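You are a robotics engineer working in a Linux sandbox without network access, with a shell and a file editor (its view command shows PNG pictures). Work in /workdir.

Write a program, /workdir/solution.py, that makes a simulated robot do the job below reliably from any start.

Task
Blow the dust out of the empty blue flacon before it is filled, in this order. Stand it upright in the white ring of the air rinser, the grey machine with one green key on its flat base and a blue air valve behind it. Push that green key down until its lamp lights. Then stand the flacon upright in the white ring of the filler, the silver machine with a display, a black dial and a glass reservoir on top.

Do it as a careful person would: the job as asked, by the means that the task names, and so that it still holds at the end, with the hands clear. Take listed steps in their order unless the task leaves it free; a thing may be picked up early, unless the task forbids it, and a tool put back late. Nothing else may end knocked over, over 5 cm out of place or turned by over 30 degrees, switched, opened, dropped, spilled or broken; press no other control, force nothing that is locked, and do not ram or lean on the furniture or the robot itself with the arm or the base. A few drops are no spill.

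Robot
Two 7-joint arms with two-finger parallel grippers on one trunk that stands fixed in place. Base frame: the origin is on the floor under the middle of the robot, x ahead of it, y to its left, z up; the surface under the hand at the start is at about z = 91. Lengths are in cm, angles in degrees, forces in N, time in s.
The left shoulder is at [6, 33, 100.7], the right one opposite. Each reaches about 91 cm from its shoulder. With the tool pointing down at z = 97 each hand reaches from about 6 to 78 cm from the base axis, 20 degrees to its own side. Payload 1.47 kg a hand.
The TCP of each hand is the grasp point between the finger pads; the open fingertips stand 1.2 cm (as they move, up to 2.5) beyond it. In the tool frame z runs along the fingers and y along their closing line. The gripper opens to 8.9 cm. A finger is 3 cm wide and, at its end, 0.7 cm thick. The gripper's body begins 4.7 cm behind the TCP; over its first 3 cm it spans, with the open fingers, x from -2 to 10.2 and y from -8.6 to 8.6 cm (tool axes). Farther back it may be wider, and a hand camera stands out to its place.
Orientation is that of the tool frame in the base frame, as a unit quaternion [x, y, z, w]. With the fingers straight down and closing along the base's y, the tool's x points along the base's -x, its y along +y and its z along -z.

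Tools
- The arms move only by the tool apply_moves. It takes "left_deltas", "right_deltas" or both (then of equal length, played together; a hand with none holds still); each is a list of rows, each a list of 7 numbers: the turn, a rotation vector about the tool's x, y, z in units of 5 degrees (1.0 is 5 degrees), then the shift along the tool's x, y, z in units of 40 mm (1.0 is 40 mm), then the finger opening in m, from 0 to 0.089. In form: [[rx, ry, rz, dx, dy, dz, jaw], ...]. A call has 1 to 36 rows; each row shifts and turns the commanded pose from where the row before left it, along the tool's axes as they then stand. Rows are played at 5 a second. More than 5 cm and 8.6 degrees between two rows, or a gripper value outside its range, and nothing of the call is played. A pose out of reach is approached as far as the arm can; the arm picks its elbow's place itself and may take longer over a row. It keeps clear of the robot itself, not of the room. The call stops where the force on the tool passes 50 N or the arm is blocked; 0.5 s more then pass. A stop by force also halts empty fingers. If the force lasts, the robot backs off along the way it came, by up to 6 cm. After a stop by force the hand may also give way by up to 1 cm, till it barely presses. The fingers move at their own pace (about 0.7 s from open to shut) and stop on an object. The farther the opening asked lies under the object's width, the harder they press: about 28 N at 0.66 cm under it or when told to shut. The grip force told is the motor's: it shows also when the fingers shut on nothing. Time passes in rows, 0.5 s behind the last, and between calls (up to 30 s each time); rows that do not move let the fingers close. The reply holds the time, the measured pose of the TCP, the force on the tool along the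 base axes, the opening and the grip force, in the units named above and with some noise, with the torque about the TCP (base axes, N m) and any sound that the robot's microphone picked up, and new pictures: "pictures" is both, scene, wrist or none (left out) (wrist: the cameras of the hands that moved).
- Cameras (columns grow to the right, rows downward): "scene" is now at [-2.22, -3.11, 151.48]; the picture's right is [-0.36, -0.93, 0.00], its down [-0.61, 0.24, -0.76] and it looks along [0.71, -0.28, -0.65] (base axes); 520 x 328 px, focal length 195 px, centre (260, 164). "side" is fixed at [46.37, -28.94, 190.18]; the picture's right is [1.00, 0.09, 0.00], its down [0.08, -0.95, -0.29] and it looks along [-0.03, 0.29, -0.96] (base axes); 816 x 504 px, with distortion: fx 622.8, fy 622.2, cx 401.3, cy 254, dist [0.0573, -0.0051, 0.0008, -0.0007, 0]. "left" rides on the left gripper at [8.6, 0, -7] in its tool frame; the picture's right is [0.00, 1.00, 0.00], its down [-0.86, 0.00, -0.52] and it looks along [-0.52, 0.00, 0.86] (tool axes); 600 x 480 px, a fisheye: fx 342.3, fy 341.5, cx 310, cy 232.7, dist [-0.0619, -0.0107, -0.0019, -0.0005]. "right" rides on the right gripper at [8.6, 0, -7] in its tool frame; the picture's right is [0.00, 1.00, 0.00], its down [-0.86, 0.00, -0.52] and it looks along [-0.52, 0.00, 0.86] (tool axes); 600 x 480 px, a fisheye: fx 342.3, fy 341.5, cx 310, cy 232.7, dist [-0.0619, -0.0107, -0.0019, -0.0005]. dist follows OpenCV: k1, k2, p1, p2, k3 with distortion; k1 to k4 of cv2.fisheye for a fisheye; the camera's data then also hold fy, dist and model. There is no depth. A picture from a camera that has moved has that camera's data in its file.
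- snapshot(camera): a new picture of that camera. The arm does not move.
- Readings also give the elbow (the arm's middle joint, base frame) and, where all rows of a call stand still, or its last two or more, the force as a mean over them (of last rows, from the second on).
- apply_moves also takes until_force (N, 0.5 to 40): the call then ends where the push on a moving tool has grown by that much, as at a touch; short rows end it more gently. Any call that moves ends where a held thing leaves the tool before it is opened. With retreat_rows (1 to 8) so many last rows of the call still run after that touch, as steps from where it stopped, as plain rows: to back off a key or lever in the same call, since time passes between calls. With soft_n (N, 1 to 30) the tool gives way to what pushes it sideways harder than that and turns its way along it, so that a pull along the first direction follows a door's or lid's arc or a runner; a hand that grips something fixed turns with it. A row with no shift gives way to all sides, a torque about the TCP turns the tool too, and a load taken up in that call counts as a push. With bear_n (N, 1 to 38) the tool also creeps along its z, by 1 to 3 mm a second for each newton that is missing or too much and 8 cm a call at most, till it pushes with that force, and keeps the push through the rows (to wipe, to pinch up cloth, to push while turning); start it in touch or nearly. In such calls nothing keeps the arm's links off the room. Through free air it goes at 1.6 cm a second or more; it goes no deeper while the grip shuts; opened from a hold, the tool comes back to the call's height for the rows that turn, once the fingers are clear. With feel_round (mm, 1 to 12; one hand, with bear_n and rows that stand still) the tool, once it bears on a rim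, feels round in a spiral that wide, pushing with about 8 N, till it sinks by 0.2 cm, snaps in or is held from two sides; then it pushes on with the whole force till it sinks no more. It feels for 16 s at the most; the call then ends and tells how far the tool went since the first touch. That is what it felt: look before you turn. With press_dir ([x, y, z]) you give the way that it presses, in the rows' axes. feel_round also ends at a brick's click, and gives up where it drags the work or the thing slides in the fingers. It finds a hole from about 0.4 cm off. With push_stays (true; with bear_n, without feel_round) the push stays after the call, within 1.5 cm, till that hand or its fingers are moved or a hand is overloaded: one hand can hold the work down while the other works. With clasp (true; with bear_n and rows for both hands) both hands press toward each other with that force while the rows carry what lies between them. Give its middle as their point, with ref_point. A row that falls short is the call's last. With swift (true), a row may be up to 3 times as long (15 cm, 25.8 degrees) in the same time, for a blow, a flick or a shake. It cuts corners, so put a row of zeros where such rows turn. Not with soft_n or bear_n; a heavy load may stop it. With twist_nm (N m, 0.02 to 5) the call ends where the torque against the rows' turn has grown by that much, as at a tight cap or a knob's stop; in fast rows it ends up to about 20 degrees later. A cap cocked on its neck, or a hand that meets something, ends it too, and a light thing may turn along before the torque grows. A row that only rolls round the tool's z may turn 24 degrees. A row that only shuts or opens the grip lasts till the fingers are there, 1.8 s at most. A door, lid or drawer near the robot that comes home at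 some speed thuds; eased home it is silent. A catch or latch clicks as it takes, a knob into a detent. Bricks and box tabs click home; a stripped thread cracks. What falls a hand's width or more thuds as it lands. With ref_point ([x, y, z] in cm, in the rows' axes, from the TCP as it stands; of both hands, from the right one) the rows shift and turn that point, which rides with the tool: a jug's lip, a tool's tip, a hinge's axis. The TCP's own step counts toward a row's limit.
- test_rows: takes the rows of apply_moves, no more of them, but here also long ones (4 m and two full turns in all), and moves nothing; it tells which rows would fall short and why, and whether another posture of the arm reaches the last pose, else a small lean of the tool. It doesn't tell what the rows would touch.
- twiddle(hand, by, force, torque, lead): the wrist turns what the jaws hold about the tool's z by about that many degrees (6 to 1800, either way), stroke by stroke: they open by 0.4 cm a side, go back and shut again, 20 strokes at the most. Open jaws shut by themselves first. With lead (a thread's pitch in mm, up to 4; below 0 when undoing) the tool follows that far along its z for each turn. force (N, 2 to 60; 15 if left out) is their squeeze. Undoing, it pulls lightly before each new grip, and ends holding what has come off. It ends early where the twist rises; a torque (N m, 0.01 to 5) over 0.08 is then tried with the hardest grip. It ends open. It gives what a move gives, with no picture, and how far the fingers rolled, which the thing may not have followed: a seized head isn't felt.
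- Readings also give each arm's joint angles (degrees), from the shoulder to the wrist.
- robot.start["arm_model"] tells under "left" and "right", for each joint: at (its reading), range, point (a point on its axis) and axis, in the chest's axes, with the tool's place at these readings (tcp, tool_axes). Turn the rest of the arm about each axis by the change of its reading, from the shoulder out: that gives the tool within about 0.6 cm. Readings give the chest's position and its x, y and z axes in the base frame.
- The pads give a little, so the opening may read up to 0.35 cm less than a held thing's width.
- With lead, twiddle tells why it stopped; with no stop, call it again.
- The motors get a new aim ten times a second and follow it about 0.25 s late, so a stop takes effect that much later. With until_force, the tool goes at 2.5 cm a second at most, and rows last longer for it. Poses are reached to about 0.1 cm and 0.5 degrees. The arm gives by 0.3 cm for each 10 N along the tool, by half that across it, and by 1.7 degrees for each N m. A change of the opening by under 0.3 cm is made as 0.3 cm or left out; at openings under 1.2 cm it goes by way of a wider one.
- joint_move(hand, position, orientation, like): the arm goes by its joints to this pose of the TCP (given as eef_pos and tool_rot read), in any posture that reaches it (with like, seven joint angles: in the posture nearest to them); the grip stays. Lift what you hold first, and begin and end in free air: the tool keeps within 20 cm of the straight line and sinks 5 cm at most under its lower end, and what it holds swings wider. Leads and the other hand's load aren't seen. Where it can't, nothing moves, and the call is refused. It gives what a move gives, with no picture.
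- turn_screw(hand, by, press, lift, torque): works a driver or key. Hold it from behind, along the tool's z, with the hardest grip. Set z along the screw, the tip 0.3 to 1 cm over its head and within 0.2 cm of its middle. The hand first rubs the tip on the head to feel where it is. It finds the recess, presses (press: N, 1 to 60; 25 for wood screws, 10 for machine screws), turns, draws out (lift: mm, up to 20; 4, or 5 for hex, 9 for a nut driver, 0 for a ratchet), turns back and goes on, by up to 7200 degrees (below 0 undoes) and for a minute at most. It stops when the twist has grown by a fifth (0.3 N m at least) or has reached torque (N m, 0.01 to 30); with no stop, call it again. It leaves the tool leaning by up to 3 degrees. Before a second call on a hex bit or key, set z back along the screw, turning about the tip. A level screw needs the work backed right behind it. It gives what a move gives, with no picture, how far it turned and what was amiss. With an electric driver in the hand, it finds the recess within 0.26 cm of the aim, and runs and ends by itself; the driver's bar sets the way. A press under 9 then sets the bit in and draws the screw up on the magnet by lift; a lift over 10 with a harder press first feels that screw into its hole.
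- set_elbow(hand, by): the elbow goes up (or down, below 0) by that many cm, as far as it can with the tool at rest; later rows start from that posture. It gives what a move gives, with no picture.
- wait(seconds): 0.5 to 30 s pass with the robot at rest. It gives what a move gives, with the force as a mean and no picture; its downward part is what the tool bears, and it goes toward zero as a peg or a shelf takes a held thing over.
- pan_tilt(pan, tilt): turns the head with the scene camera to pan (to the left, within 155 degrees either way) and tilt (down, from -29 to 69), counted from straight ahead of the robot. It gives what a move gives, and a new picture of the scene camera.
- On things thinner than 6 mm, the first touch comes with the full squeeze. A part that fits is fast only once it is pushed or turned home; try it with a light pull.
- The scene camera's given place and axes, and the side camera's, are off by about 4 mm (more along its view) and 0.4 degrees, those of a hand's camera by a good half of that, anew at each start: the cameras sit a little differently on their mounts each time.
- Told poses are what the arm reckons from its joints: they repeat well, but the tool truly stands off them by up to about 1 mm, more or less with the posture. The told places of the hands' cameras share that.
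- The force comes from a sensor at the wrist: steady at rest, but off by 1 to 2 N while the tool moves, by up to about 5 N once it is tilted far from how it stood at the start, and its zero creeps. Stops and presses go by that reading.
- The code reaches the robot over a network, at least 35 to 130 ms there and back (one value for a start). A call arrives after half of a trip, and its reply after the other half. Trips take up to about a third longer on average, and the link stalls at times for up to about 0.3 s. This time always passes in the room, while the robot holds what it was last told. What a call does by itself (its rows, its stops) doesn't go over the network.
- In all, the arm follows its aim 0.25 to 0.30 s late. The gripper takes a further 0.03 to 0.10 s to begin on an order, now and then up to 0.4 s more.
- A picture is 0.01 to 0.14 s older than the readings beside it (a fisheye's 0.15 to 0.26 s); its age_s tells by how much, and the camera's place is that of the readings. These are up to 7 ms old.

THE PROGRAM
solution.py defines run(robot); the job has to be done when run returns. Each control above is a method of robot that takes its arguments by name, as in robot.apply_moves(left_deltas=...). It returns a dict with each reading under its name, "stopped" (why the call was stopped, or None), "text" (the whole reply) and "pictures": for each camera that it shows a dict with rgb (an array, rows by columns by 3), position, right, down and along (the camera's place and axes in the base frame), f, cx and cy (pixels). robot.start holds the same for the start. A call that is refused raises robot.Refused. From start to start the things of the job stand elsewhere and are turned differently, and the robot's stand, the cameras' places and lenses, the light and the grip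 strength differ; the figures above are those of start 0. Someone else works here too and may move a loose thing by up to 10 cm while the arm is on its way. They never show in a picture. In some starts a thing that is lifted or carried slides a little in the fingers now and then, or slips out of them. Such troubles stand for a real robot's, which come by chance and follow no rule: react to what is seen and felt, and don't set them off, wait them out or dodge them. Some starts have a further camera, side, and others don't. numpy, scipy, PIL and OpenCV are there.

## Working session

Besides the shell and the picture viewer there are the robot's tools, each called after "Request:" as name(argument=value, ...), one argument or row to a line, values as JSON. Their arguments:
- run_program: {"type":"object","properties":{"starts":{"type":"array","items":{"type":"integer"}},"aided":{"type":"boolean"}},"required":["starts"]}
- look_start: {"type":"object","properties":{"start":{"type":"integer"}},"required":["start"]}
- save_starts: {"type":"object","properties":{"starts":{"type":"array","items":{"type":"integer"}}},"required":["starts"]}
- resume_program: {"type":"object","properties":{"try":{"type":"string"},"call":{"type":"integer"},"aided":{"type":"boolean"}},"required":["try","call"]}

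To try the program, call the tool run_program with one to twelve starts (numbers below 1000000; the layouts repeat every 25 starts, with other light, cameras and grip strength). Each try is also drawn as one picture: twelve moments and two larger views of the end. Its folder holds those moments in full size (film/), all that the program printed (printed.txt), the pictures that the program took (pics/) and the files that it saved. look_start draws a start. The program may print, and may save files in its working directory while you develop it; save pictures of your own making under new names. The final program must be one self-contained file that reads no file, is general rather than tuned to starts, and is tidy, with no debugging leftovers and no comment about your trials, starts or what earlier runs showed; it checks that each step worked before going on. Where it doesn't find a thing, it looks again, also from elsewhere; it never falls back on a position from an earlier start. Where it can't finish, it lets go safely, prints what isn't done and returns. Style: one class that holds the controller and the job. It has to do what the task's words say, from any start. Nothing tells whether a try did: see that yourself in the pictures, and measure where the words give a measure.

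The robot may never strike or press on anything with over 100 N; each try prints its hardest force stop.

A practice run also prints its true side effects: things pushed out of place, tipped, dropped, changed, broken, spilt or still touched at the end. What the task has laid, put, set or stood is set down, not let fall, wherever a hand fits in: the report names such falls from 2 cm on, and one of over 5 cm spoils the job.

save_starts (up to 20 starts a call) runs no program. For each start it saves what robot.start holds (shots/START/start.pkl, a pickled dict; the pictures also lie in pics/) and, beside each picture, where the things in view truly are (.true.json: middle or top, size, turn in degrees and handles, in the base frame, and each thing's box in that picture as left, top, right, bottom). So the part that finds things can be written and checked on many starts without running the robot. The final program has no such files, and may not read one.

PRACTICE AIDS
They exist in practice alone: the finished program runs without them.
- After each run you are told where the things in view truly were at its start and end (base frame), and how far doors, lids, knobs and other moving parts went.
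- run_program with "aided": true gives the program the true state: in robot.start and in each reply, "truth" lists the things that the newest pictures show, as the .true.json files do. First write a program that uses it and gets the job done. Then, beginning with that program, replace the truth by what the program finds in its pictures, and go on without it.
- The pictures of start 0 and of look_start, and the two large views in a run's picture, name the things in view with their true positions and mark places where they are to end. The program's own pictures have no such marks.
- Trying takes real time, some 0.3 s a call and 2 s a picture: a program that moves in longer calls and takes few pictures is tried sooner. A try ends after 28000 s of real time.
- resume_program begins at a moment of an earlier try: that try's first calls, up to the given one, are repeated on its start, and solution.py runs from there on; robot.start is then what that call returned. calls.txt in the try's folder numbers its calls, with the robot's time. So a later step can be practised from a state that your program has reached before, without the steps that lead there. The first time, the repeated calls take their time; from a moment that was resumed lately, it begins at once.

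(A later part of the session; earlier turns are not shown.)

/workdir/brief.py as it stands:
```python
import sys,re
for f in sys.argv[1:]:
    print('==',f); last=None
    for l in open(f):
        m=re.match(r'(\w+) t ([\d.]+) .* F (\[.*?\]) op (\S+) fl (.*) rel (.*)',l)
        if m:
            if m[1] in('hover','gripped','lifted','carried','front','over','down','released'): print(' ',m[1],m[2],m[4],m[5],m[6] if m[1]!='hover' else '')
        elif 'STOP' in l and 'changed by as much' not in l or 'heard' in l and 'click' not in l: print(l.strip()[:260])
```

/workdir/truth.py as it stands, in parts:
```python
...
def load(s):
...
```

View /workdir/v/t.png

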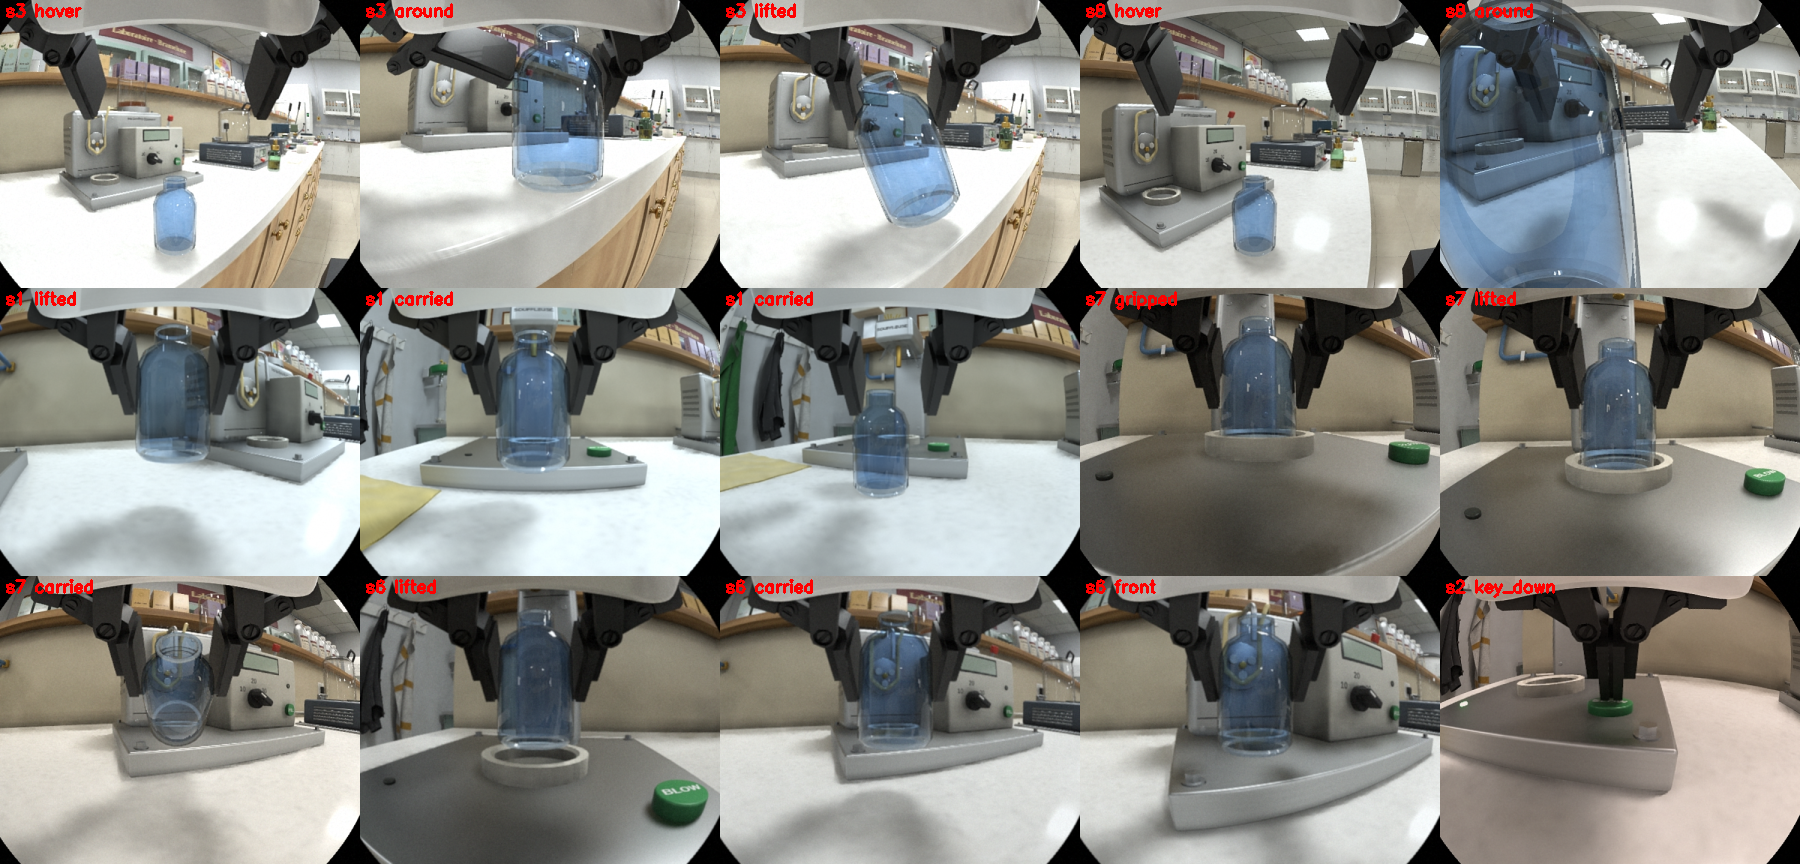

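```bash
cd /workdir; python3 brief.py runs/006_start{2,4,5}/out.txt | grep -v -E "over|down"; sed -n 5,14p runs/006_start2/calls.txt | cut -c1-150
```

```text
== runs/006_start2/out.txt
  gripped 14.8 3.6 ([52.9, -1.2, 95.1], 9) [-4.85 -3.16 -3.21]
  lifted 16.5 3.6 ([52.3, -1.2, 94.9], 0) [-5.8  -2.76 -4.61]
  carried 19.6 3.6 ([52.3, -1.2, 94.9], 0) [-12.65 -15.9   -4.61]
  front 21.3 3.6 ([52.3, -1.2, 94.9], 0) [-19.65 -15.89  -4.36]
  released 29.2 5.8 ([52.3, -1.2, 94.9], 0) [-25.69 -15.86  -2.63]
  gripped 53.9 4.29 ([52.3, -1.3, 94.9], 0) [ 1.21 -0.06 -1.15]
  lifted 55.6 4.29 ([52.3, -1.3, 98.4], 0) [ 1.19 -0.08 -1.18]
  carried 60.5 4.21 ([59.8, -13.5, 98.3], 1) [ 1.15  0.03 -1.19]
  front 62.2 4.21 ([66.3, -15.9, 98.1], 1) [ 1.14 -0.01 -1.19]
  released 69.8 5.77 ([72.0, -17.9, 96.9], 0) [ 1.09  0.02 -1.23]
== runs/006_start4/out.txt
  gripped 16.3 4.41 ([38.6, -4.5, 94.9], 0) [ 1.18  0.02 -1.02]
  lifted 18.1 4.41 ([38.6, -4.5, 98.4], 0) [ 1.17  0.01 -1.08]
  carried 22.1 4.41 ([49.2, 20.7, 98.5], 0) [ 1.14 -0.   -0.99]
  front 23.9 4.35 ([56.1, 21.9, 98.0], 0) [ 1.12  0.02 -1.21]
  released 32.1 5.85 ([61.9, 22.9, 96.9], 0) [ 1.09 -0.03 -1.21]
  gripped 58.0 4.35 ([61.9, 22.9, 96.9], 0) [ 1.08  0.07 -1.04]
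  lifted 59.3 4.35 ([61.9, 22.9, 98.4], 0) [ 1.09  0.01 -1.05]
  carried 65.2 4.32 ([49.8, -13.5, 98.3], 1) [ 1.08  0.05 -1.12]
  front 66.9 4.32 ([56.4, -15.9, 98.1], 1) [ 1.08 -0.   -1.08]
  released 75.1 5.76 ([62.0, -17.9, 96.9], 0) [ 1.    0.   -1.11]
== runs/006_start5/out.txt
  gripped 14.6 4.3 ([52.3, 4.8, 94.9], 0) [ 1.1   0.02 -1.07]
  lifted 16.3 4.3 ([52.3, 4.8, 98.4], 0) [ 1.13  0.02 -1.1 ]
  carried 19.0 4.3 ([64.7, 13.5, 98.5], 0) [ 1.09  0.01 -0.99]
  front 20.7 4.3 ([71.3, 15.8, 98.2], 0) [ 1.08 -0.02 -1.07]
  released 28.6 5.84 ([77.0, 17.9, 96.9], 0) [ 1.2  -0.02 -0.68]
  gripped 53.9 4.3 ([77.0, 17.8, 96.9], 0) [ 1.1  -0.06 -1.21]
  lifted 55.2 4.3 ([77.0, 17.8, 98.4], 0) [ 1.1   0.03 -1.21]
  carried 60.7 4.3 ([64.8, -18.5, 98.4], 0) [ 1.12  0.04 -1.21]
  front 62.4 4.3 ([71.3, -20.9, 98.2], 0) [ 1.11 -0.01 -1.22]
  released 70.3 5.84 ([76.9, -23.0, 96.9], 0) [ 1.05 -0.04 -1.22]
5 9.1 s apply_moves
6 9.2 s snapshot
7 11.0 s apply_moves
8 11.1 s snapshot
9 13.3 s apply_moves
10 13.4 s snapshot
11 14.8 s apply_moves
12 14.9 s snapshot
13 16.5 s apply_moves
14 16.6 s snapshot
```

```bash
cd /workdir; grep -h -A1 -E "^(over)" runs/006_start{4,5}/out.txt | cut -c1-250; grep -h -E "^(down|key_down)" runs/006_start{4,5,6,7}/out.txt | cut -c1-150; python3 - <<'E'
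import pickle
for s in range(1,9):
    log=pickle.load(open(f'runs/006_start{s}/log.pkl','rb'))
    print(s,[(t[0][:3],t[3]['right_finger_force']) for t in log if t[0] in('gripped','carried')])
E
```

```text
over t 27.7 err [ 0.06 -0.07  0.01] 0.3 F [0.3, 0.0, -0.4] op 4.35 fl ([62.0, 22.9, 97.9], 0) rel [ 1.13 -0.01 -1.16]
  STOP stopped in row 11 (right hand): the force on the tool changed by as much as was asked; the commanded pose now lies on the row's line, as far along as the tool got [60.82, 22.74, 98.11] [0.2, -0.4, 0.6]
--
over t 70.7 err [ 0.18 -0.   -0.07] 0.3 F [0.0, 0.1, -0.8] op 4.32 fl ([62.0, -17.9, 97.9], 0) rel [ 1.    0.03 -1.08]
  STOP stopped in row 11 (right hand): the force on the tool changed by as much as was asked; the commanded pose now lies on the row's line, as far along as the tool got [61.06, -17.56, 98.0] [-0.3, 0.1, 0.4]
--
over t 24.2 err [-0.03 -0.04  0.01] 0.4 F [-0.2, -0.1, -1.0] op 4.3 fl ([76.9, 17.9, 98.0], 0) rel [ 1.12 -0.03 -1.06]
down t 27.3 err [ 0.03 -0.08  0.45] 0.4 F [-0.2, -0.2, 3.0] op 4.3 fl ([77.0, 17.9, 96.9], 1) rel [ 1.17 -0.01 -1.05]
--
over t 65.9 err [ 0.04 -0.    0.18] 0.2 F [-0.3, 0.1, -0.5] op 4.3 fl ([76.9, -23.0, 98.0], 0) rel [ 1.07 -0.04 -1.23]
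  STOP stopped in row 12 (right hand): the force on the tool changed by as much as was asked; the commanded pose now lies on the row's line, as far along as the tool got [75.93, -22.6, 98.12] [0.1, 0.1, 1.1]
down t 30.7 err [0. 0. 0.] 0.0 F [0.2, -0.4, 0.6] op 4.35 fl ([61.9, 22.9, 96.9], 0) rel [ 1.09 -0.03 -1.21]
key_down t 41.7 err [0.09 0.07 0.41] 0.4 F [-1.0, -1.5, 5.1] op 0.0 fl ([61.9, 22.9, 96.9], 0) rel [6.73 5.38 0.6 ]
down t 73.7 err [0. 0. 0.] 0.0 F [-0.3, 0.1, 0.4] op 4.32 fl ([62.0, -17.9, 96.9], 0) rel [ 1.  -0.  -1.1]
down t 27.3 err [ 0.03 -0.08  0.45] 0.4 F [-0.2, -0.2, 3.0] op 4.3 fl ([77.0, 17.9, 96.9], 1) rel [ 1.17 -0.01 -1.05]
key_down t 37.7 err [0.04 0.   0.37] 0.3 F [-0.7, 0.4, 3.3] op 0.0 fl ([77.0, 17.9, 96.9], 0) rel [7.73 4.21 0.64]
down t 69.0 err [0. 0. 0.] 0.0 F [0.1, 0.1, 1.1] op 4.3 fl ([76.9, -23.0, 96.9], 0) rel [ 1.05 -0.04 -1.22]
down t 27.5 err [0. 0. 0.] 0.0 F [0.0, 0.1, 0.5] op 4.25 fl ([62.0, 23.0, 96.9], 0) rel [ 1.11 -0.01 -1.13]
key_down t 37.7 err [-0.03  0.01  0.44] 0.6 F [-0.9, -0.9, 5.6] op 0.0 fl ([62.0, 23.0, 96.9], 0) rel [6.97 5.5  0.57]
down t 64.7 err [0. 0. 0.] 0.0 F [-0.9, -0.1, -0.6] op 4.03 fl ([57.2, -16.2, 97.7], 2) rel [ 1.26  0.06 -1.39]
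down t 26.8 err [0. 0. 0.] 0.0 F [-0.3, -0.1, 0.7] op 4.35 fl ([67.0, 8.1, 96.9], 0) rel [ 1.15  0.06 -1.11]
key_down t 36.8 err [-0.02  0.07  0.46] 0.4 F [-1.5, -1.4, 5.8] op 0.0 fl ([67.0, 8.1, 96.9], 0) rel [6.95 5.56 0.55]
down t 64.2 err [0. 0. 0.] 0.0 F [-1.4, 0.1, 0.1] op 4.05 fl ([62.2, -31.0, 97.4], 41) rel [ 1.94  0.05 -2.37]
1 [('gri', 27.7), ('car', 15.7), ('gri', 27.6), ('car', 0.1)]
2 [('gri', 0.1), ('car', 0.1), ('gri', 22.4), ('car', 16.7)]
3 [('gri', 19.4), ('car', 21.2), ('gri', 22.2), ('car', 15.6)]
4 [('gri', 19.1), ('car', 19.4), ('gri', 18.8), ('car', 17.0)]
5 [('gri', 21.0), ('car', 20.8), ('gri', 20.7), ('car', 19.9)]
6 [('gri', 16.8), ('car', 17.0), ('gri', 16.5), ('car', 16.7)]
7 [('gri', 27.4), ('car', 27.5), ('gri', 21.5), ('car', 16.3)]
8 [('gri', 0.0), ('car', 0.1), ('gri', 0.1), ('car', 0.0)]
```

```bash
cd /workdir && ls && cat core.py
```

```text
aided.py
brief.py
core.py
devbase.py
ex1.py
ex2.py
geo.py
kin.py
mont.py
pics
runs
shots
show.py
solution.py
start0
study.py
summ.py
tile.py
truth.py
v
import itertools

import cv2
import numpy as np
from scipy import ndimage, optimize
from scipy.spatial.transform import Rotation

HANDS = {"left": 1, "right": -1}
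UP = np.array([0.0, 0.0, 1.0])
LEAN = 53.0
GRIP_HEIGHT = 5.0
GRIP_AHEAD = 1.2
PLATE_HEIGHT = 2.0
RING_HEIGHT = 0.8
OPEN, LOOSE, GRIP, SHUT = 0.089, 0.062, 0.036, 0.0

RINSER_SHAPE = [
    (-10.0, 12.0, -10.0, 10.0, -2.0, 0.3, 0.0),
    (6.0, 11.0, -3.0, 3.0, 0.0, 19.0, 0.0),
    (-2.7, 11.0, -2.7, 2.7, 15.0, 19.0, 0.7),
    (-3.0, 3.0, -3.0, 3.0, 12.0, 15.0, 3.0),
    (11.0, 30.0, -2.0, 2.0, 15.0, 22.0, 0.0),
    (-6.8, -4.2, -7.9, -5.3, 0.0, 0.8, 1.3),
]
FILLER_SHAPE = [
    (-9.0, 15.0, -21.0, 6.7, -2.0, 0.3, 0.0),
    (5.3, 14.5, -20.0, 5.0, 0.0, 14.5, 0.0),
    (3.5, 6.0, -2.3, 2.3, 4.5, 13.5, 0.0),
    (-0.3, 5.0, -0.3, 0.3, 9.1, 13.8, 0.0),
    (-3.0, 6.0, -19.7, -5.3, 0.0, 11.0, 0.0),
    (-5.5, -3.0, -19.0, -8.0, 1.0, 6.5, 0.0),
    (-1.5, 2.0, -19.0, -17.0, 11.0, 14.5, 0.0),
    (5.5, 15.0, -19.0, -9.5, 14.0, 28.0, 4.7),
    (-17.0, 25.0, -90.0, -36.0, -2.0, 10.0, 0.0),
    (0.0, 25.0, -90.0, -21.0, -2.0, 22.0, 0.0),
    (-29.5, 35.0, -150.0, 70.0, -93.0, -2.0, 0.0),
    (22.0, 60.0, -150.0, 70.0, -2.0, 60.0, 0.0),
]


def direction(heading):
    angle = np.radians(heading)
    return np.array([np.cos(angle), np.sin(angle), 0.0])


def tool_pose(position, heading, lean):
    pose = np.eye(4)
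    pose[:3, :3] = Rotation.from_euler("ZY", [heading, 180 - lean], degrees=True).as_matrix()
    pose[:3, 3] = position
    return pose


def station(foot, heading, back=0.0, up=0.0):
    position = foot - (GRIP_AHEAD + back) * direction(heading) + (GRIP_HEIGHT + up) * UP
    return tool_pose(position, heading, LEAN)


def shifted(pose, by):
    pose = pose.copy()
    pose[:3, 3] += by
    return pose


def hand_spheres(opening):
    half = opening / 2
    quarter = [
        (0.9, half + 0.4, 2.0, 0.5), (0.9, half + 0.65, 0.0, 0.65), (0.6, half + 1.0, -1.6, 0.8),
        (0.0, 3.4 + 0.85 * half, -3.2, 0.8), (0.0, 4.9 + 0.7 * half, -3.4 - 0.66 * half, 0.8),
        (1.5, 4.0, -5.4, 1.0), (1.5, 0.0, -5.4, 1.0), (0.0, 2.0, -9.0, 3.1), (0.0, 1.5, -12.5, 3.6),
    ]
    spheres = {(sx * x, sy * y, z, r) for x, y, z, r in quarter for sx in (1, -1) for sy in (1, -1)}
    spheres |= {(-5.4, y, z, 0.0) for y in (-1.6, -0.8, 0.0, 0.8, 1.6) for z in (-7.7, -9.5, -11.3)}
    spheres |= {(x, y, z, 0.0) for x, z in ((9.0, -6.4), (10.7, -8.1), (9.2, -9.6)) for y in (-1.3, 1.3)}
    spheres |= {(6.0, 0.0, -9.8, 0.7), (0.0, 0.0, -17.0, 5.5), (0.0, 0.0, -23.0, 5.5)}
    return np.array(sorted(spheres))


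class Job:
    def __init__(self, robot):
        self.robot = robot
        self.now = robot.start
        self.aim = {hand: self.pose(hand) for hand in HANDS}
        self.jaw = {hand: OPEN for hand in HANDS}
        chest, axes = np.array(self.now["chest position"]), np.array(self.now["chest axes"])
        self.arms = {}
        for hand in HANDS:
            model = self.now["arm_model"][hand]
            joint_axes = np.array(model["axis"]) @ axes
            self.arms[hand] = {
                "at": np.radians(model["at"]),
                "range": np.radians(model["range"]).T,
                "point": np.array(model["point"]) @ axes + chest,
                "axis": joint_axes / np.linalg.norm(joint_axes, axis=1, keepdims=True),
                "tcp": np.array(model["tcp"]) @ axes + chest,
                "tool": Rotation.from_matrix((np.array(model["tool_axes"]) @ axes).T).as_matrix(),
            }
        self.machines = {}
        self.bystanders = []

    def pose(self, hand):
        pose = np.eye(4)
        pose[:3, :3] = Rotation.from_quat(self.now[hand + "_tool_rot"]).as_matrix()
        pose[:3, 3] = self.now[hand + "_eef_pos"]
        return pose

    def joints(self, hand):
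        return np.radians(self.now[hand + "_joint angles"])

    def rows(self, hand, poses, step, turn_step=7.0):
        rows, here = [], self.aim[hand]
        for pose in poses:
            shift = pose[:3, 3] - here[:3, 3]
            turn = Rotation.from_matrix(here[:3, :3].T @ pose[:3, :3]).as_rotvec(degrees=True)
            count = int(max(1, np.ceil(np.linalg.norm(shift) / step), np.ceil(np.linalg.norm(turn) / turn_step)))
            for k in range(count):
                axes = here[:3, :3] @ Rotation.from_rotvec(turn * k / count, degrees=True).as_matrix()
                rows.append([*(turn / count / 5).tolist(), *(shift @ axes / count / 4).tolist(), self.jaw[hand]])
            here = pose
        return rows

    def move(self, hand, *poses, step=4.0, jaw=None, **options):
        if jaw is not None:
            self.jaw[hand] = jaw
        rows = self.rows(hand, poses, step, turn_step=min(7.0, 2.5 * step)) + [[0.0] * 6 + [self.jaw[hand]]]
        for first in range(0, len(rows), 36):
            self.now = self.robot.apply_moves(**{hand + "_deltas": rows[first:first + 36]}, **options)
            if self.now["stopped"]:
                self.aim[hand] = self.pose(hand)
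                return False
        self.aim[hand] = poses[-1]
        return True

    def set_jaw(self, hand, opening):
        self.jaw[hand] = opening
        self.now = self.robot.apply_moves(**{hand + "_deltas": [[0.0] * 6 + [opening]] * 2})

    def chain(self, hand, q):
        arm = self.arms[hand]
        turns = Rotation.from_rotvec(((q - arm["at"])[..., None] * arm["axis"]).reshape(-1, 3))
        turns = turns.as_matrix().reshape(len(q), 7, 3, 3)
        turn, shift, points, axes = np.tile(np.eye(3), (len(q), 1, 1)), np.zeros((len(q), 3)), [], []
        for i in range(7):
            points.append(turn @ arm["point"][i] + shift)
            axes.append(turn @ arm["axis"][i])
            turn = turn @ turns[:, i]
            shift = points[-1] - turn @ arm["point"][i]
        return turn @ arm["tcp"] + shift, turn @ arm["tool"], np.stack(points, 1), np.stack(axes, 1)

    def spheres(self, hand, q, opening):
        tcp, tool, points, axes = self.chain(hand, q)
        elbow, wrist, forearm = points[:, 3], points[:, 4], axes[:, 4]
        corner = wrist + forearm * np.sum((elbow - wrist) * forearm, 1, keepdims=True)
        links = np.stack([elbow] + [corner + (wrist - corner) * t for t in np.linspace(0, 1, 5)], 1)
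        shape = hand_spheres(opening)
        centres = np.concatenate([links, tcp[:, None] + shape[:, :3] @ tool.transpose(0, 2, 1)], 1)
        return centres, np.r_[9.0, [7.0] * 5, shape[:, 3]]

    def obstacles(self, hand, extra=()):
        blocks = []
        for name, shape in (("rinser", RINSER_SHAPE), ("filler", FILLER_SHAPE)):
            seat, facing = self.machines[name]
            turn = Rotation.from_euler("z", facing, degrees=True)
            for x0, x1, y0, y1, z0, z1, radius in shape:
                centre = seat + turn.apply([(x0 + x1) / 2, (y0 + y1) / 2, (z0 + z1) / 2])
                blocks.append([*centre, (x1 - x0) / 2, (y1 - y0) / 2, (z1 - z0) / 2, radius, facing])
        for foot in [*self.bystanders, *extra]:
            blocks.append([*(foot + 5 * UP), 3.0, 3.0, 5.0, 3.0, 0.0])
        for arm in self.arms.values():
            blocks.append([*(arm["point"][0] - 20 * UP), 7.0, 7.0, 27.0, 7.0, 0.0])
        other = next(name for name in HANDS if name != hand)
        centres, radii = self.spheres(other, self.joints(other)[None], 8.9)
        for centre, radius in [*zip(centres[0][radii > 5], radii[radii > 5]), (self.pose(other)[:3, 3] + 6 * UP, 11)]:
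            blocks.append([*centre, radius, radius, radius, radius, 0.0])
        return np.array(blocks)

    def clearance(self, hand, q, opening, blocks):
        centres, radii = self.spheres(hand, q, opening)
        d = (centres[:, :, None] - blocks[:, :3]).astype(np.float32)
        cos, sin = np.cos(np.radians(blocks[:, 7])), np.sin(np.radians(blocks[:, 7]))
        dx = np.abs(d[..., 0] * cos + d[..., 1] * sin) - blocks[:, 3] + blocks[:, 6]
        dy = np.abs(d[..., 1] * cos - d[..., 0] * sin) - blocks[:, 4] + blocks[:, 6]
        flat = np.hypot(np.maximum(dx, 0), np.maximum(dy, 0)) - blocks[:, 6]
        high = np.abs(d[..., 2]) - blocks[:, 5]
        gap = np.hypot(np.maximum(flat, 0), np.maximum(high, 0)) + np.minimum(np.maximum(flat, high), 0)
        return (gap.min(2) - radii).min(1)

    def rehearse(self, hand, routes, opening, blocks):
        routes = np.array(routes)
        low, high = self.arms[hand]["range"]
        q = np.tile(self.joints(hand), (len(routes), 1))
        here = np.tile(self.aim[hand], (len(routes), 1, 1))
        room, strain, travel = np.full(len(q), np.inf), np.zeros(len(q)), np.zeros(len(q))
        for goal in routes.transpose(1, 0, 2, 3):
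            shift = goal[:, :3, 3] - here[:, :3, 3]
            turn = Rotation.from_matrix(here[:, :3, :3].transpose(0, 2, 1) @ goal[:, :3, :3]).as_rotvec()
            count = int(max(np.linalg.norm(shift, axis=1).max() / 2.5, np.linalg.norm(turn, axis=1).max() / 0.1)) + 1
            for part in np.arange(1, count + 1) / count:
                position = here[:, :3, 3] + shift * part
                axes_wanted = here[:, :3, :3] @ Rotation.from_rotvec(turn * part).as_matrix()
                for _ in range(3):
                    tcp, tool, points, axes = self.chain(hand, q)
                    twist = Rotation.from_matrix(axes_wanted @ tool.transpose(0, 2, 1)).as_rotvec()
                    error = np.c_[position - tcp, 30 * twist]
                    jacobian = np.concatenate([np.cross(axes, tcp[:, None] - points), 30 * axes], 2)
                    gram = jacobian.transpose(0, 2, 1) @ jacobian + 0.2 * np.eye(6)
                    change = np.clip((jacobian @ np.linalg.solve(gram, error[..., None]))[..., 0], -0.3, 0.3)
                    q = np.clip(q + change, low, high)
                    travel += np.linalg.norm(change, axis=1)
                room = np.minimum(room, self.clearance(hand, q, opening, blocks))
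                room = np.where(np.linalg.norm(error, axis=1) > 0.15, np.minimum(room, -5.0), room)
                to_limit = np.degrees(np.minimum(q - low, high - q).min(1))
                span = np.linalg.norm(points[:, 4] - points[:, 0], axis=1)
                strain = np.maximum.reduce([strain, (20 - to_limit) / 18, (span - 60) / 4, (32 - span) / 10])
            here = goal
        return room, strain, travel
```

```bash
cd /workdir && cat aided.py && cat geo.py truth.py show.py tile.py brief.py
```

```text
import pickle
np.set_printoptions(suppress=True,precision=2)
class Aided(Job):
    log=[]
    def thing(s,name):
        tr=s.truth
        sp=[t for t in tr if t['name']=='spray head']
        for t in tr:
            if t['name']==name and not(name=='flacon' and sp and np.allclose(t['centre'][:2],sp[0]['centre'][:2],atol=.3)): return t
    def snap(s,cam,tag):
        r=s.robot.snapshot(camera=cam); s.truth=r['truth']
        f=s.thing('flacon')
        s.log.append((tag,cam,r['pictures'][cam],{k:v for k,v in s.now.items() if k not in('pictures','truth','text')},r['truth']))
        if cam in HANDS:
            P=s.pose(cam)
            rel=None if f is None else (np.array(f['centre'])-P[:3,3])@tool_pose([0,0,0],np.degrees(np.arctan2(P[1,2],P[0,2])),180)[:3,:3]
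            print(tag,'t',s.now['time_s'],'err',P[:3,3]-s.aim[cam][:3,3],'%.1f'%np.degrees(Rotation.from_matrix(P[:3,:3].T@s.aim[cam][:3,:3]).magnitude()),'F',s.now[cam+'_ft_force'],'op',s.now[cam+'_opening'],'fl',f and (f['centre'],f['tilt']),'rel',rel)
    def mv(s,hand,*a,**k):
        ok=s.move(hand,*a,**k)
        if not ok: print('  STOP',s.now['stopped'],s.now[hand+'_eef_pos'],s.now[hand+'_ft_force'])
        snd=[l for l in s.now['text'].split('\n') if not l.startswith(('left_','right_','time_s','chest','head','right joints','left joints','stopped'))]
        if snd: print('  ',snd)
        return ok
    def foot(s):
        return np.array(s.thing('flacon')['centre'])-3.9*UP
    def choose(s,options,route,hands=HANDS,opening=6.2,extra=()):
        best=None
        for hand in hands:
            room,strain,travel=s.rehearse(hand,[route(*o) for o in options],opening,s.obstacles(hand,extra))
            cost=-3*np.minimum(room,1.2)+2*strain**2+0.1*travel+20*(room<0.3); k=np.argmin(cost)
            if best is None or cost[k]<best[0]: best=(cost[k],hand,options[k],room[k],strain[k])
        print('plan',best); return best[1:3]
    def transfer(s,src,name,inring):
        dst=s.machines[name][0]; level=dst[2]-2
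        def route(hp,hr):
            return [station(dst,hr,10,8),station(src,hp,10 if inring else 7,level+10-src[2]),station(src,hp,8 if inring else 0,.5),station(src,hp),station(src,hp,0,level+3.5-src[2]),station(src,hp,13 if inring else 0,level+3.5-src[2]),station(dst,hr,13,1.5),station(dst,hr,0,1.2),station(dst,hr),station(dst,hr,9,.5)]
        hand,(hp,hr)=s.choose(list(itertools.product(range(-40,41,10) if inring else range(-90,91,15),range(-40,41,10))),route,['right'])
        R=route(hp,hr)
        s.mv(hand,R[0],jaw=OPEN); s.snap(hand,'ring_'+name)
        for i in range(3):
            s.mv(hand,route(hp,hr)[1]); s.snap(hand,'hover')
            new=s.foot(); moved=np.linalg.norm(new-src); src=new
            if moved<1: break
            hand,(hp,)=s.choose([(h,) for h in range(-90,91,15)],lambda h:route(h,hr)[1:],[hand])
        R=route(hp,hr)
        if inring: s.mv(hand,R[2],jaw=.07); s.snap(hand,'pre')
        s.mv(hand,R[3],step=2,jaw=.07); s.snap(hand,'around')
        s.set_jaw(hand,GRIP); s.snap(hand,'gripped')
        s.mv(hand,R[4],step=1); s.snap(hand,'lifted')
        s.mv(hand,R[5],R[6],step=2); s.snap(hand,'carried')
        s.mv(hand,station(dst,hr,6,1.3),step=2); s.snap(hand,'front')
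        s.mv(hand,station(dst,hr,2,1.05),station(dst,hr,0,1.05),step=.5,until_force=5); s.snap(hand,'over')
        s.mv(hand,station(dst,hr,0,-.5),step=.15,until_force=4); s.snap(hand,'down')
        s.set_jaw(hand,.058); s.snap(hand,'released')
        s.mv(hand,station(dst,hr,9,.5),step=2); s.snap(hand,'backed')
        s.mv(hand,R[0],jaw=OPEN); s.snap(hand,'check_'+name)
        return hand
    def run(s):
        s.truth=s.now['truth']
        rin=np.array(s.thing('air rinser nest')['top']); fil=np.array(s.thing('filler nest')['top'])
        s.machines={'rinser':(rin,0),'filler':(fil,0)}; src=s.foot()
        s.mv('left',tool_pose([24,42,125],25,0))
        s.mv('right',tool_pose([34,-10,122],-5,28)); s.snap('right','survey'); s.snap('scene','survey')
        hand=s.transfer(src,'rinser',False)
        key=rin+[-5.5,-6.6,.8]
        def kp(h,up,back=0):
            P=tool_pose([0,0,0],h,38); P[:3,3]=key+up*UP-P[:3,:3]@[1.5,0,2.5]-back*direction(h); return P
        hand,(h,)=s.choose([(h,) for h in range(10,61,10)],lambda h:[kp(h,5,3),kp(h,1)],[hand],0,[rin])
        s.mv(hand,kp(h,5,3),jaw=SHUT); s.snap(hand,'key_above')
        s.mv(hand,kp(h,.7),step=2); s.snap(hand,'key_near')
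        s.mv(hand,kp(h,-.8),step=.15,until_force=7); s.snap(hand,'key_down'); print(s.thing('blow key of the air rinser'))
        s.now=s.robot.wait(seconds=1); s.snap(hand,'key_held'); print(s.thing('blow key of the air rinser'))
        s.mv(hand,kp(h,.7),step=1); s.snap(hand,'key_up')
        s.mv(hand,kp(h,5,3),step=2); s.snap(hand,'key_after')
        hand=s.transfer(s.foot(),'filler',True)
import sys
def run(robot):
    sys.stdout=open('out.txt','w',buffering=1)
    a=Aided(robot); a.log=[]
    try: a.run()
    finally: pickle.dump(a.log,open('log.pkl','wb'))
import numpy as np, cv2, json, pickle
def loadpic(f):
    p=json.load(open(f[:-4]+'.json')); p={k:(np.array(v) if isinstance(v,list) else v) for k,v in p.items()}
    p['rgb']=cv2.imread(f)[:,:,::-1]; return p
def project(p,X):
    X=np.asarray(X,float); d=X-p['position']
    x,y,z=d@p['right'],d@p['down'],d@p['along']
    fy=p.get('fy',p['f']); k=p.get('dist')
    if p.get('model')=='fisheye':
        r=np.hypot(x,y)+1e-9; t=np.arctan2(r,z); t2=t*t
        s=t*(1+t2*(k[0]+t2*(k[1]+t2*(k[2]+t2*k[3]))))/r
        s=np.where(t<1.35,s,1e3); x,y=x*s,y*s
    else:
        z=np.maximum(z,1e-3); x,y=x/z,y/z
        if k is not None:
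            r2=x*x+y*y; s=1+r2*(k[0]+r2*(k[1]+r2*k[4]))
            x,y=x*s+2*k[2]*x*y+k[3]*(r2+2*x*x),y*s+k[2]*(r2+2*y*y)+2*k[3]*x*y
    return np.stack([p['cx']+p['f']*x,p['cy']+fy*y],-1)
def rect(p,O,U,V,ur,vr,ppc=25,grid=True):
    us=np.arange(ur[0],ur[1],1/ppc); vs=np.arange(vr[1],vr[0],-1/ppc)
    X=np.array(O,float)+us[None,:,None]*np.array(U,float)+vs[:,None,None]*np.array(V,float)
    uv=project(p,X).astype(np.float32)-0.5
    im=cv2.remap(np.ascontiguousarray(p['rgb'][:,:,::-1]),uv[...,0],uv[...,1],cv2.INTER_CUBIC)
    if grid:
        ov=im.copy()
        for u in range(int(np.ceil(ur[0])),int(ur[1])+1):
            x=int(round((u-ur[0])*ppc)); cv2.line(ov,(x,0),(x,im.shape[0]),(0,0,255) if u%5==0 else (255,255,0),1)
        for v in range(int(np.ceil(vr[0])),int(vr[1])+1):
            y=int(round((vr[1]-v)*ppc)); cv2.line(ov,(0,y),(im.shape[1],y),(0,0,255) if v%5==0 else (255,255,0),1)
        im=cv2.addWeighted(im,.7,ov,.3,0)
        for u in range(int(np.ceil(ur[0])),int(ur[1])+1):
            if u%5==0: cv2.putText(im,str(u),(int((u-ur[0])*ppc)+2,12),0,.45,(0,0,255),1)
        for v in range(int(np.ceil(vr[0])),int(vr[1])+1):
            if v%5==0: cv2.putText(im,str(v),(2,int((vr[1]-v)*ppc)-2),0,.45,(0,0,255),1)
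    return im
import pickle, json, glob
import numpy as np
def load(s):
    d=pickle.load(open(f'/workdir/shots/{s}/start.pkl','rb'))
    things=[]
    for f in sorted(glob.glob(f'/workdir/shots/{s}/pics/*.true.json')):
        for t in json.load(open(f))['things']:
            t={k:v for k,v in t.items() if k!='box'}
            if t not in things: things.append(t)
    T={}
    sp=[t for t in things if t['name']=='spray head']
    for t in things:
        n=t['name']
        if n=='flacon' and sp and np.allclose(t['centre'][:2],sp[0]['centre'][:2],atol=0.3): n='green'
        if n in T: n+='2'
        T[n]=t
    return d,T
if __name__=='__main__':
    for s in range(25):
        d,T=load(s)
        r=np.array(T['air rinser nest']['top'])
        print(s,r[:2],{n:(T[n]['centre'][:2],np.round(np.array(T[n]['centre'])-r,1)[:2].tolist()) for n in T if n in('flacon','green','flacon2')})
import sys,pickle,cv2,numpy as np,glob
from tile import tile
run=glob.glob(f'runs/{sys.argv[1]}*')[0]; sc=float(sys.argv[2]); cols=int(sys.argv[3]); tags=sys.argv[4:]
ims=[]
for i,(tag,cam,p,now,tr) in enumerate(pickle.load(open(run+'/log.pkl','rb'))):
    if tags and tag not in tags and str(i) not in tags: continue
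    im=p['rgb'][:,:,::-1]
    if cam in('left','right'): im=im[::-1,::-1]
    im=cv2.resize(np.ascontiguousarray(im),None,fx=sc,fy=sc,interpolation=cv2.INTER_AREA)
    cv2.putText(im,f'{i} {tag}',(5,16),0,.55,(0,0,255),2); ims.append(im)
tile(ims,cols,'v/t.png')
import sys, cv2, numpy as np
def tile(ims,cols,out):
    H=max(i.shape[0] for i in ims);W=max(i.shape[1] for i in ims)
    ims=[np.pad(i,((0,H-i.shape[0]),(0,W-i.shape[1]),(0,0))) for i in ims]
    while len(ims)%cols: ims.append(np.zeros_like(ims[0]))
    cv2.imwrite(out,np.vstack([np.hstack(ims[i:i+cols]) for i in range(0,len(ims),cols)]))
if __name__=='__main__':
    cols=int(sys.argv[1]); sc=float(sys.argv[2]); ims=[]
    for f in sys.argv[3:]:
        im=cv2.imread(f)
        if 'left' in f or 'right' in f: im=np.ascontiguousarray(im[::-1,::-1])
        im=cv2.resize(im,None,fx=sc,fy=sc,interpolation=cv2.INTER_CUBIC if sc>1 else cv2.INTER_AREA)
        cv2.putText(im,f.split('/')[-1][:-4],(5,20),0,0.6,(0,0,255),2); ims.append(im)
    tile(ims,cols,'v/t.png')
import sys,re
for f in sys.argv[1:]:
    print('==',f); last=None
    for l in open(f):
        m=re.match(r'(\w+) t ([\d.]+) .* F (\[.*?\]) op (\S+) fl (.*) rel (.*)',l)
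        if m:
            if m[1] in('hover','gripped','lifted','carried','front','over','down','released'): print(' ',m[1],m[2],m[4],m[5],m[6] if m[1]!='hover' else '')
        elif 'STOP' in l and 'changed by as much' not in l or 'heard' in l and 'click' not in l: print(l.strip()[:260])
```

```bash
cd /workdir && python show.py 005 0.7 4 survey ring_rinser hover around gripped lifted carried front over down check_rinser key_held && nproc && free -g && python -c "
import pickle
L=pickle.load(open('runs/005_start0/log.pkl','rb'))
for i,l in enumerate(L): print(i,l[0],l[1],end='; ')
print({k:v for k,v in L[0][2].items() if k!='rgb'})
print([t['name'] for t in L[0][4]])
"
```

```text
2
               total        used        free      shared  buff/cache   available
Mem:               3           0           3           0           0           3
Swap:              0           0           0
0 survey right; 1 survey scene; 2 ring_rinser right; 3 hover right; 4 around right; 5 gripped right; 6 lifted right; 7 carried right; 8 front right; 9 over right; 10 down right; 11 released right; 12 backed right; 13 check_rinser right; 14 key_above right; 15 key_near right; 16 key_down right; 17 key_held right; 18 key_up right; 19 key_after right; 20 ring_filler right; 21 hover right; 22 pre right; 23 around right; 24 gripped right; 25 lifted right; 26 carried right; 27 front right; 28 over right; 29 down right; 30 released right; 31 backed right; 32 check_filler right; {'position': array([ 23.19,  -9.09, 124.16]), 'right': array([0.0877, 0.9961, 0.0029]), 'down': array([ 0.5127, -0.0477,  0.8573]), 'along': array([ 0.8541, -0.0737, -0.5148]), 'f': 342.3, 'cx': 310.0, 'cy': 232.7, 'fy': 341.5, 'dist': array([-0.0619, -0.0107, -0.0019, -0.0005]), 'model': 'fisheye', 'age_s': 0.192}
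['flacon', 'air rinser nest', 'blow key of the air rinser', 'filler nest', 'polishing cloth', 'dose dial of the flacon filler', 'power switch of the flacon filler', 'spray head', 'fill key of the flacon filler']
```

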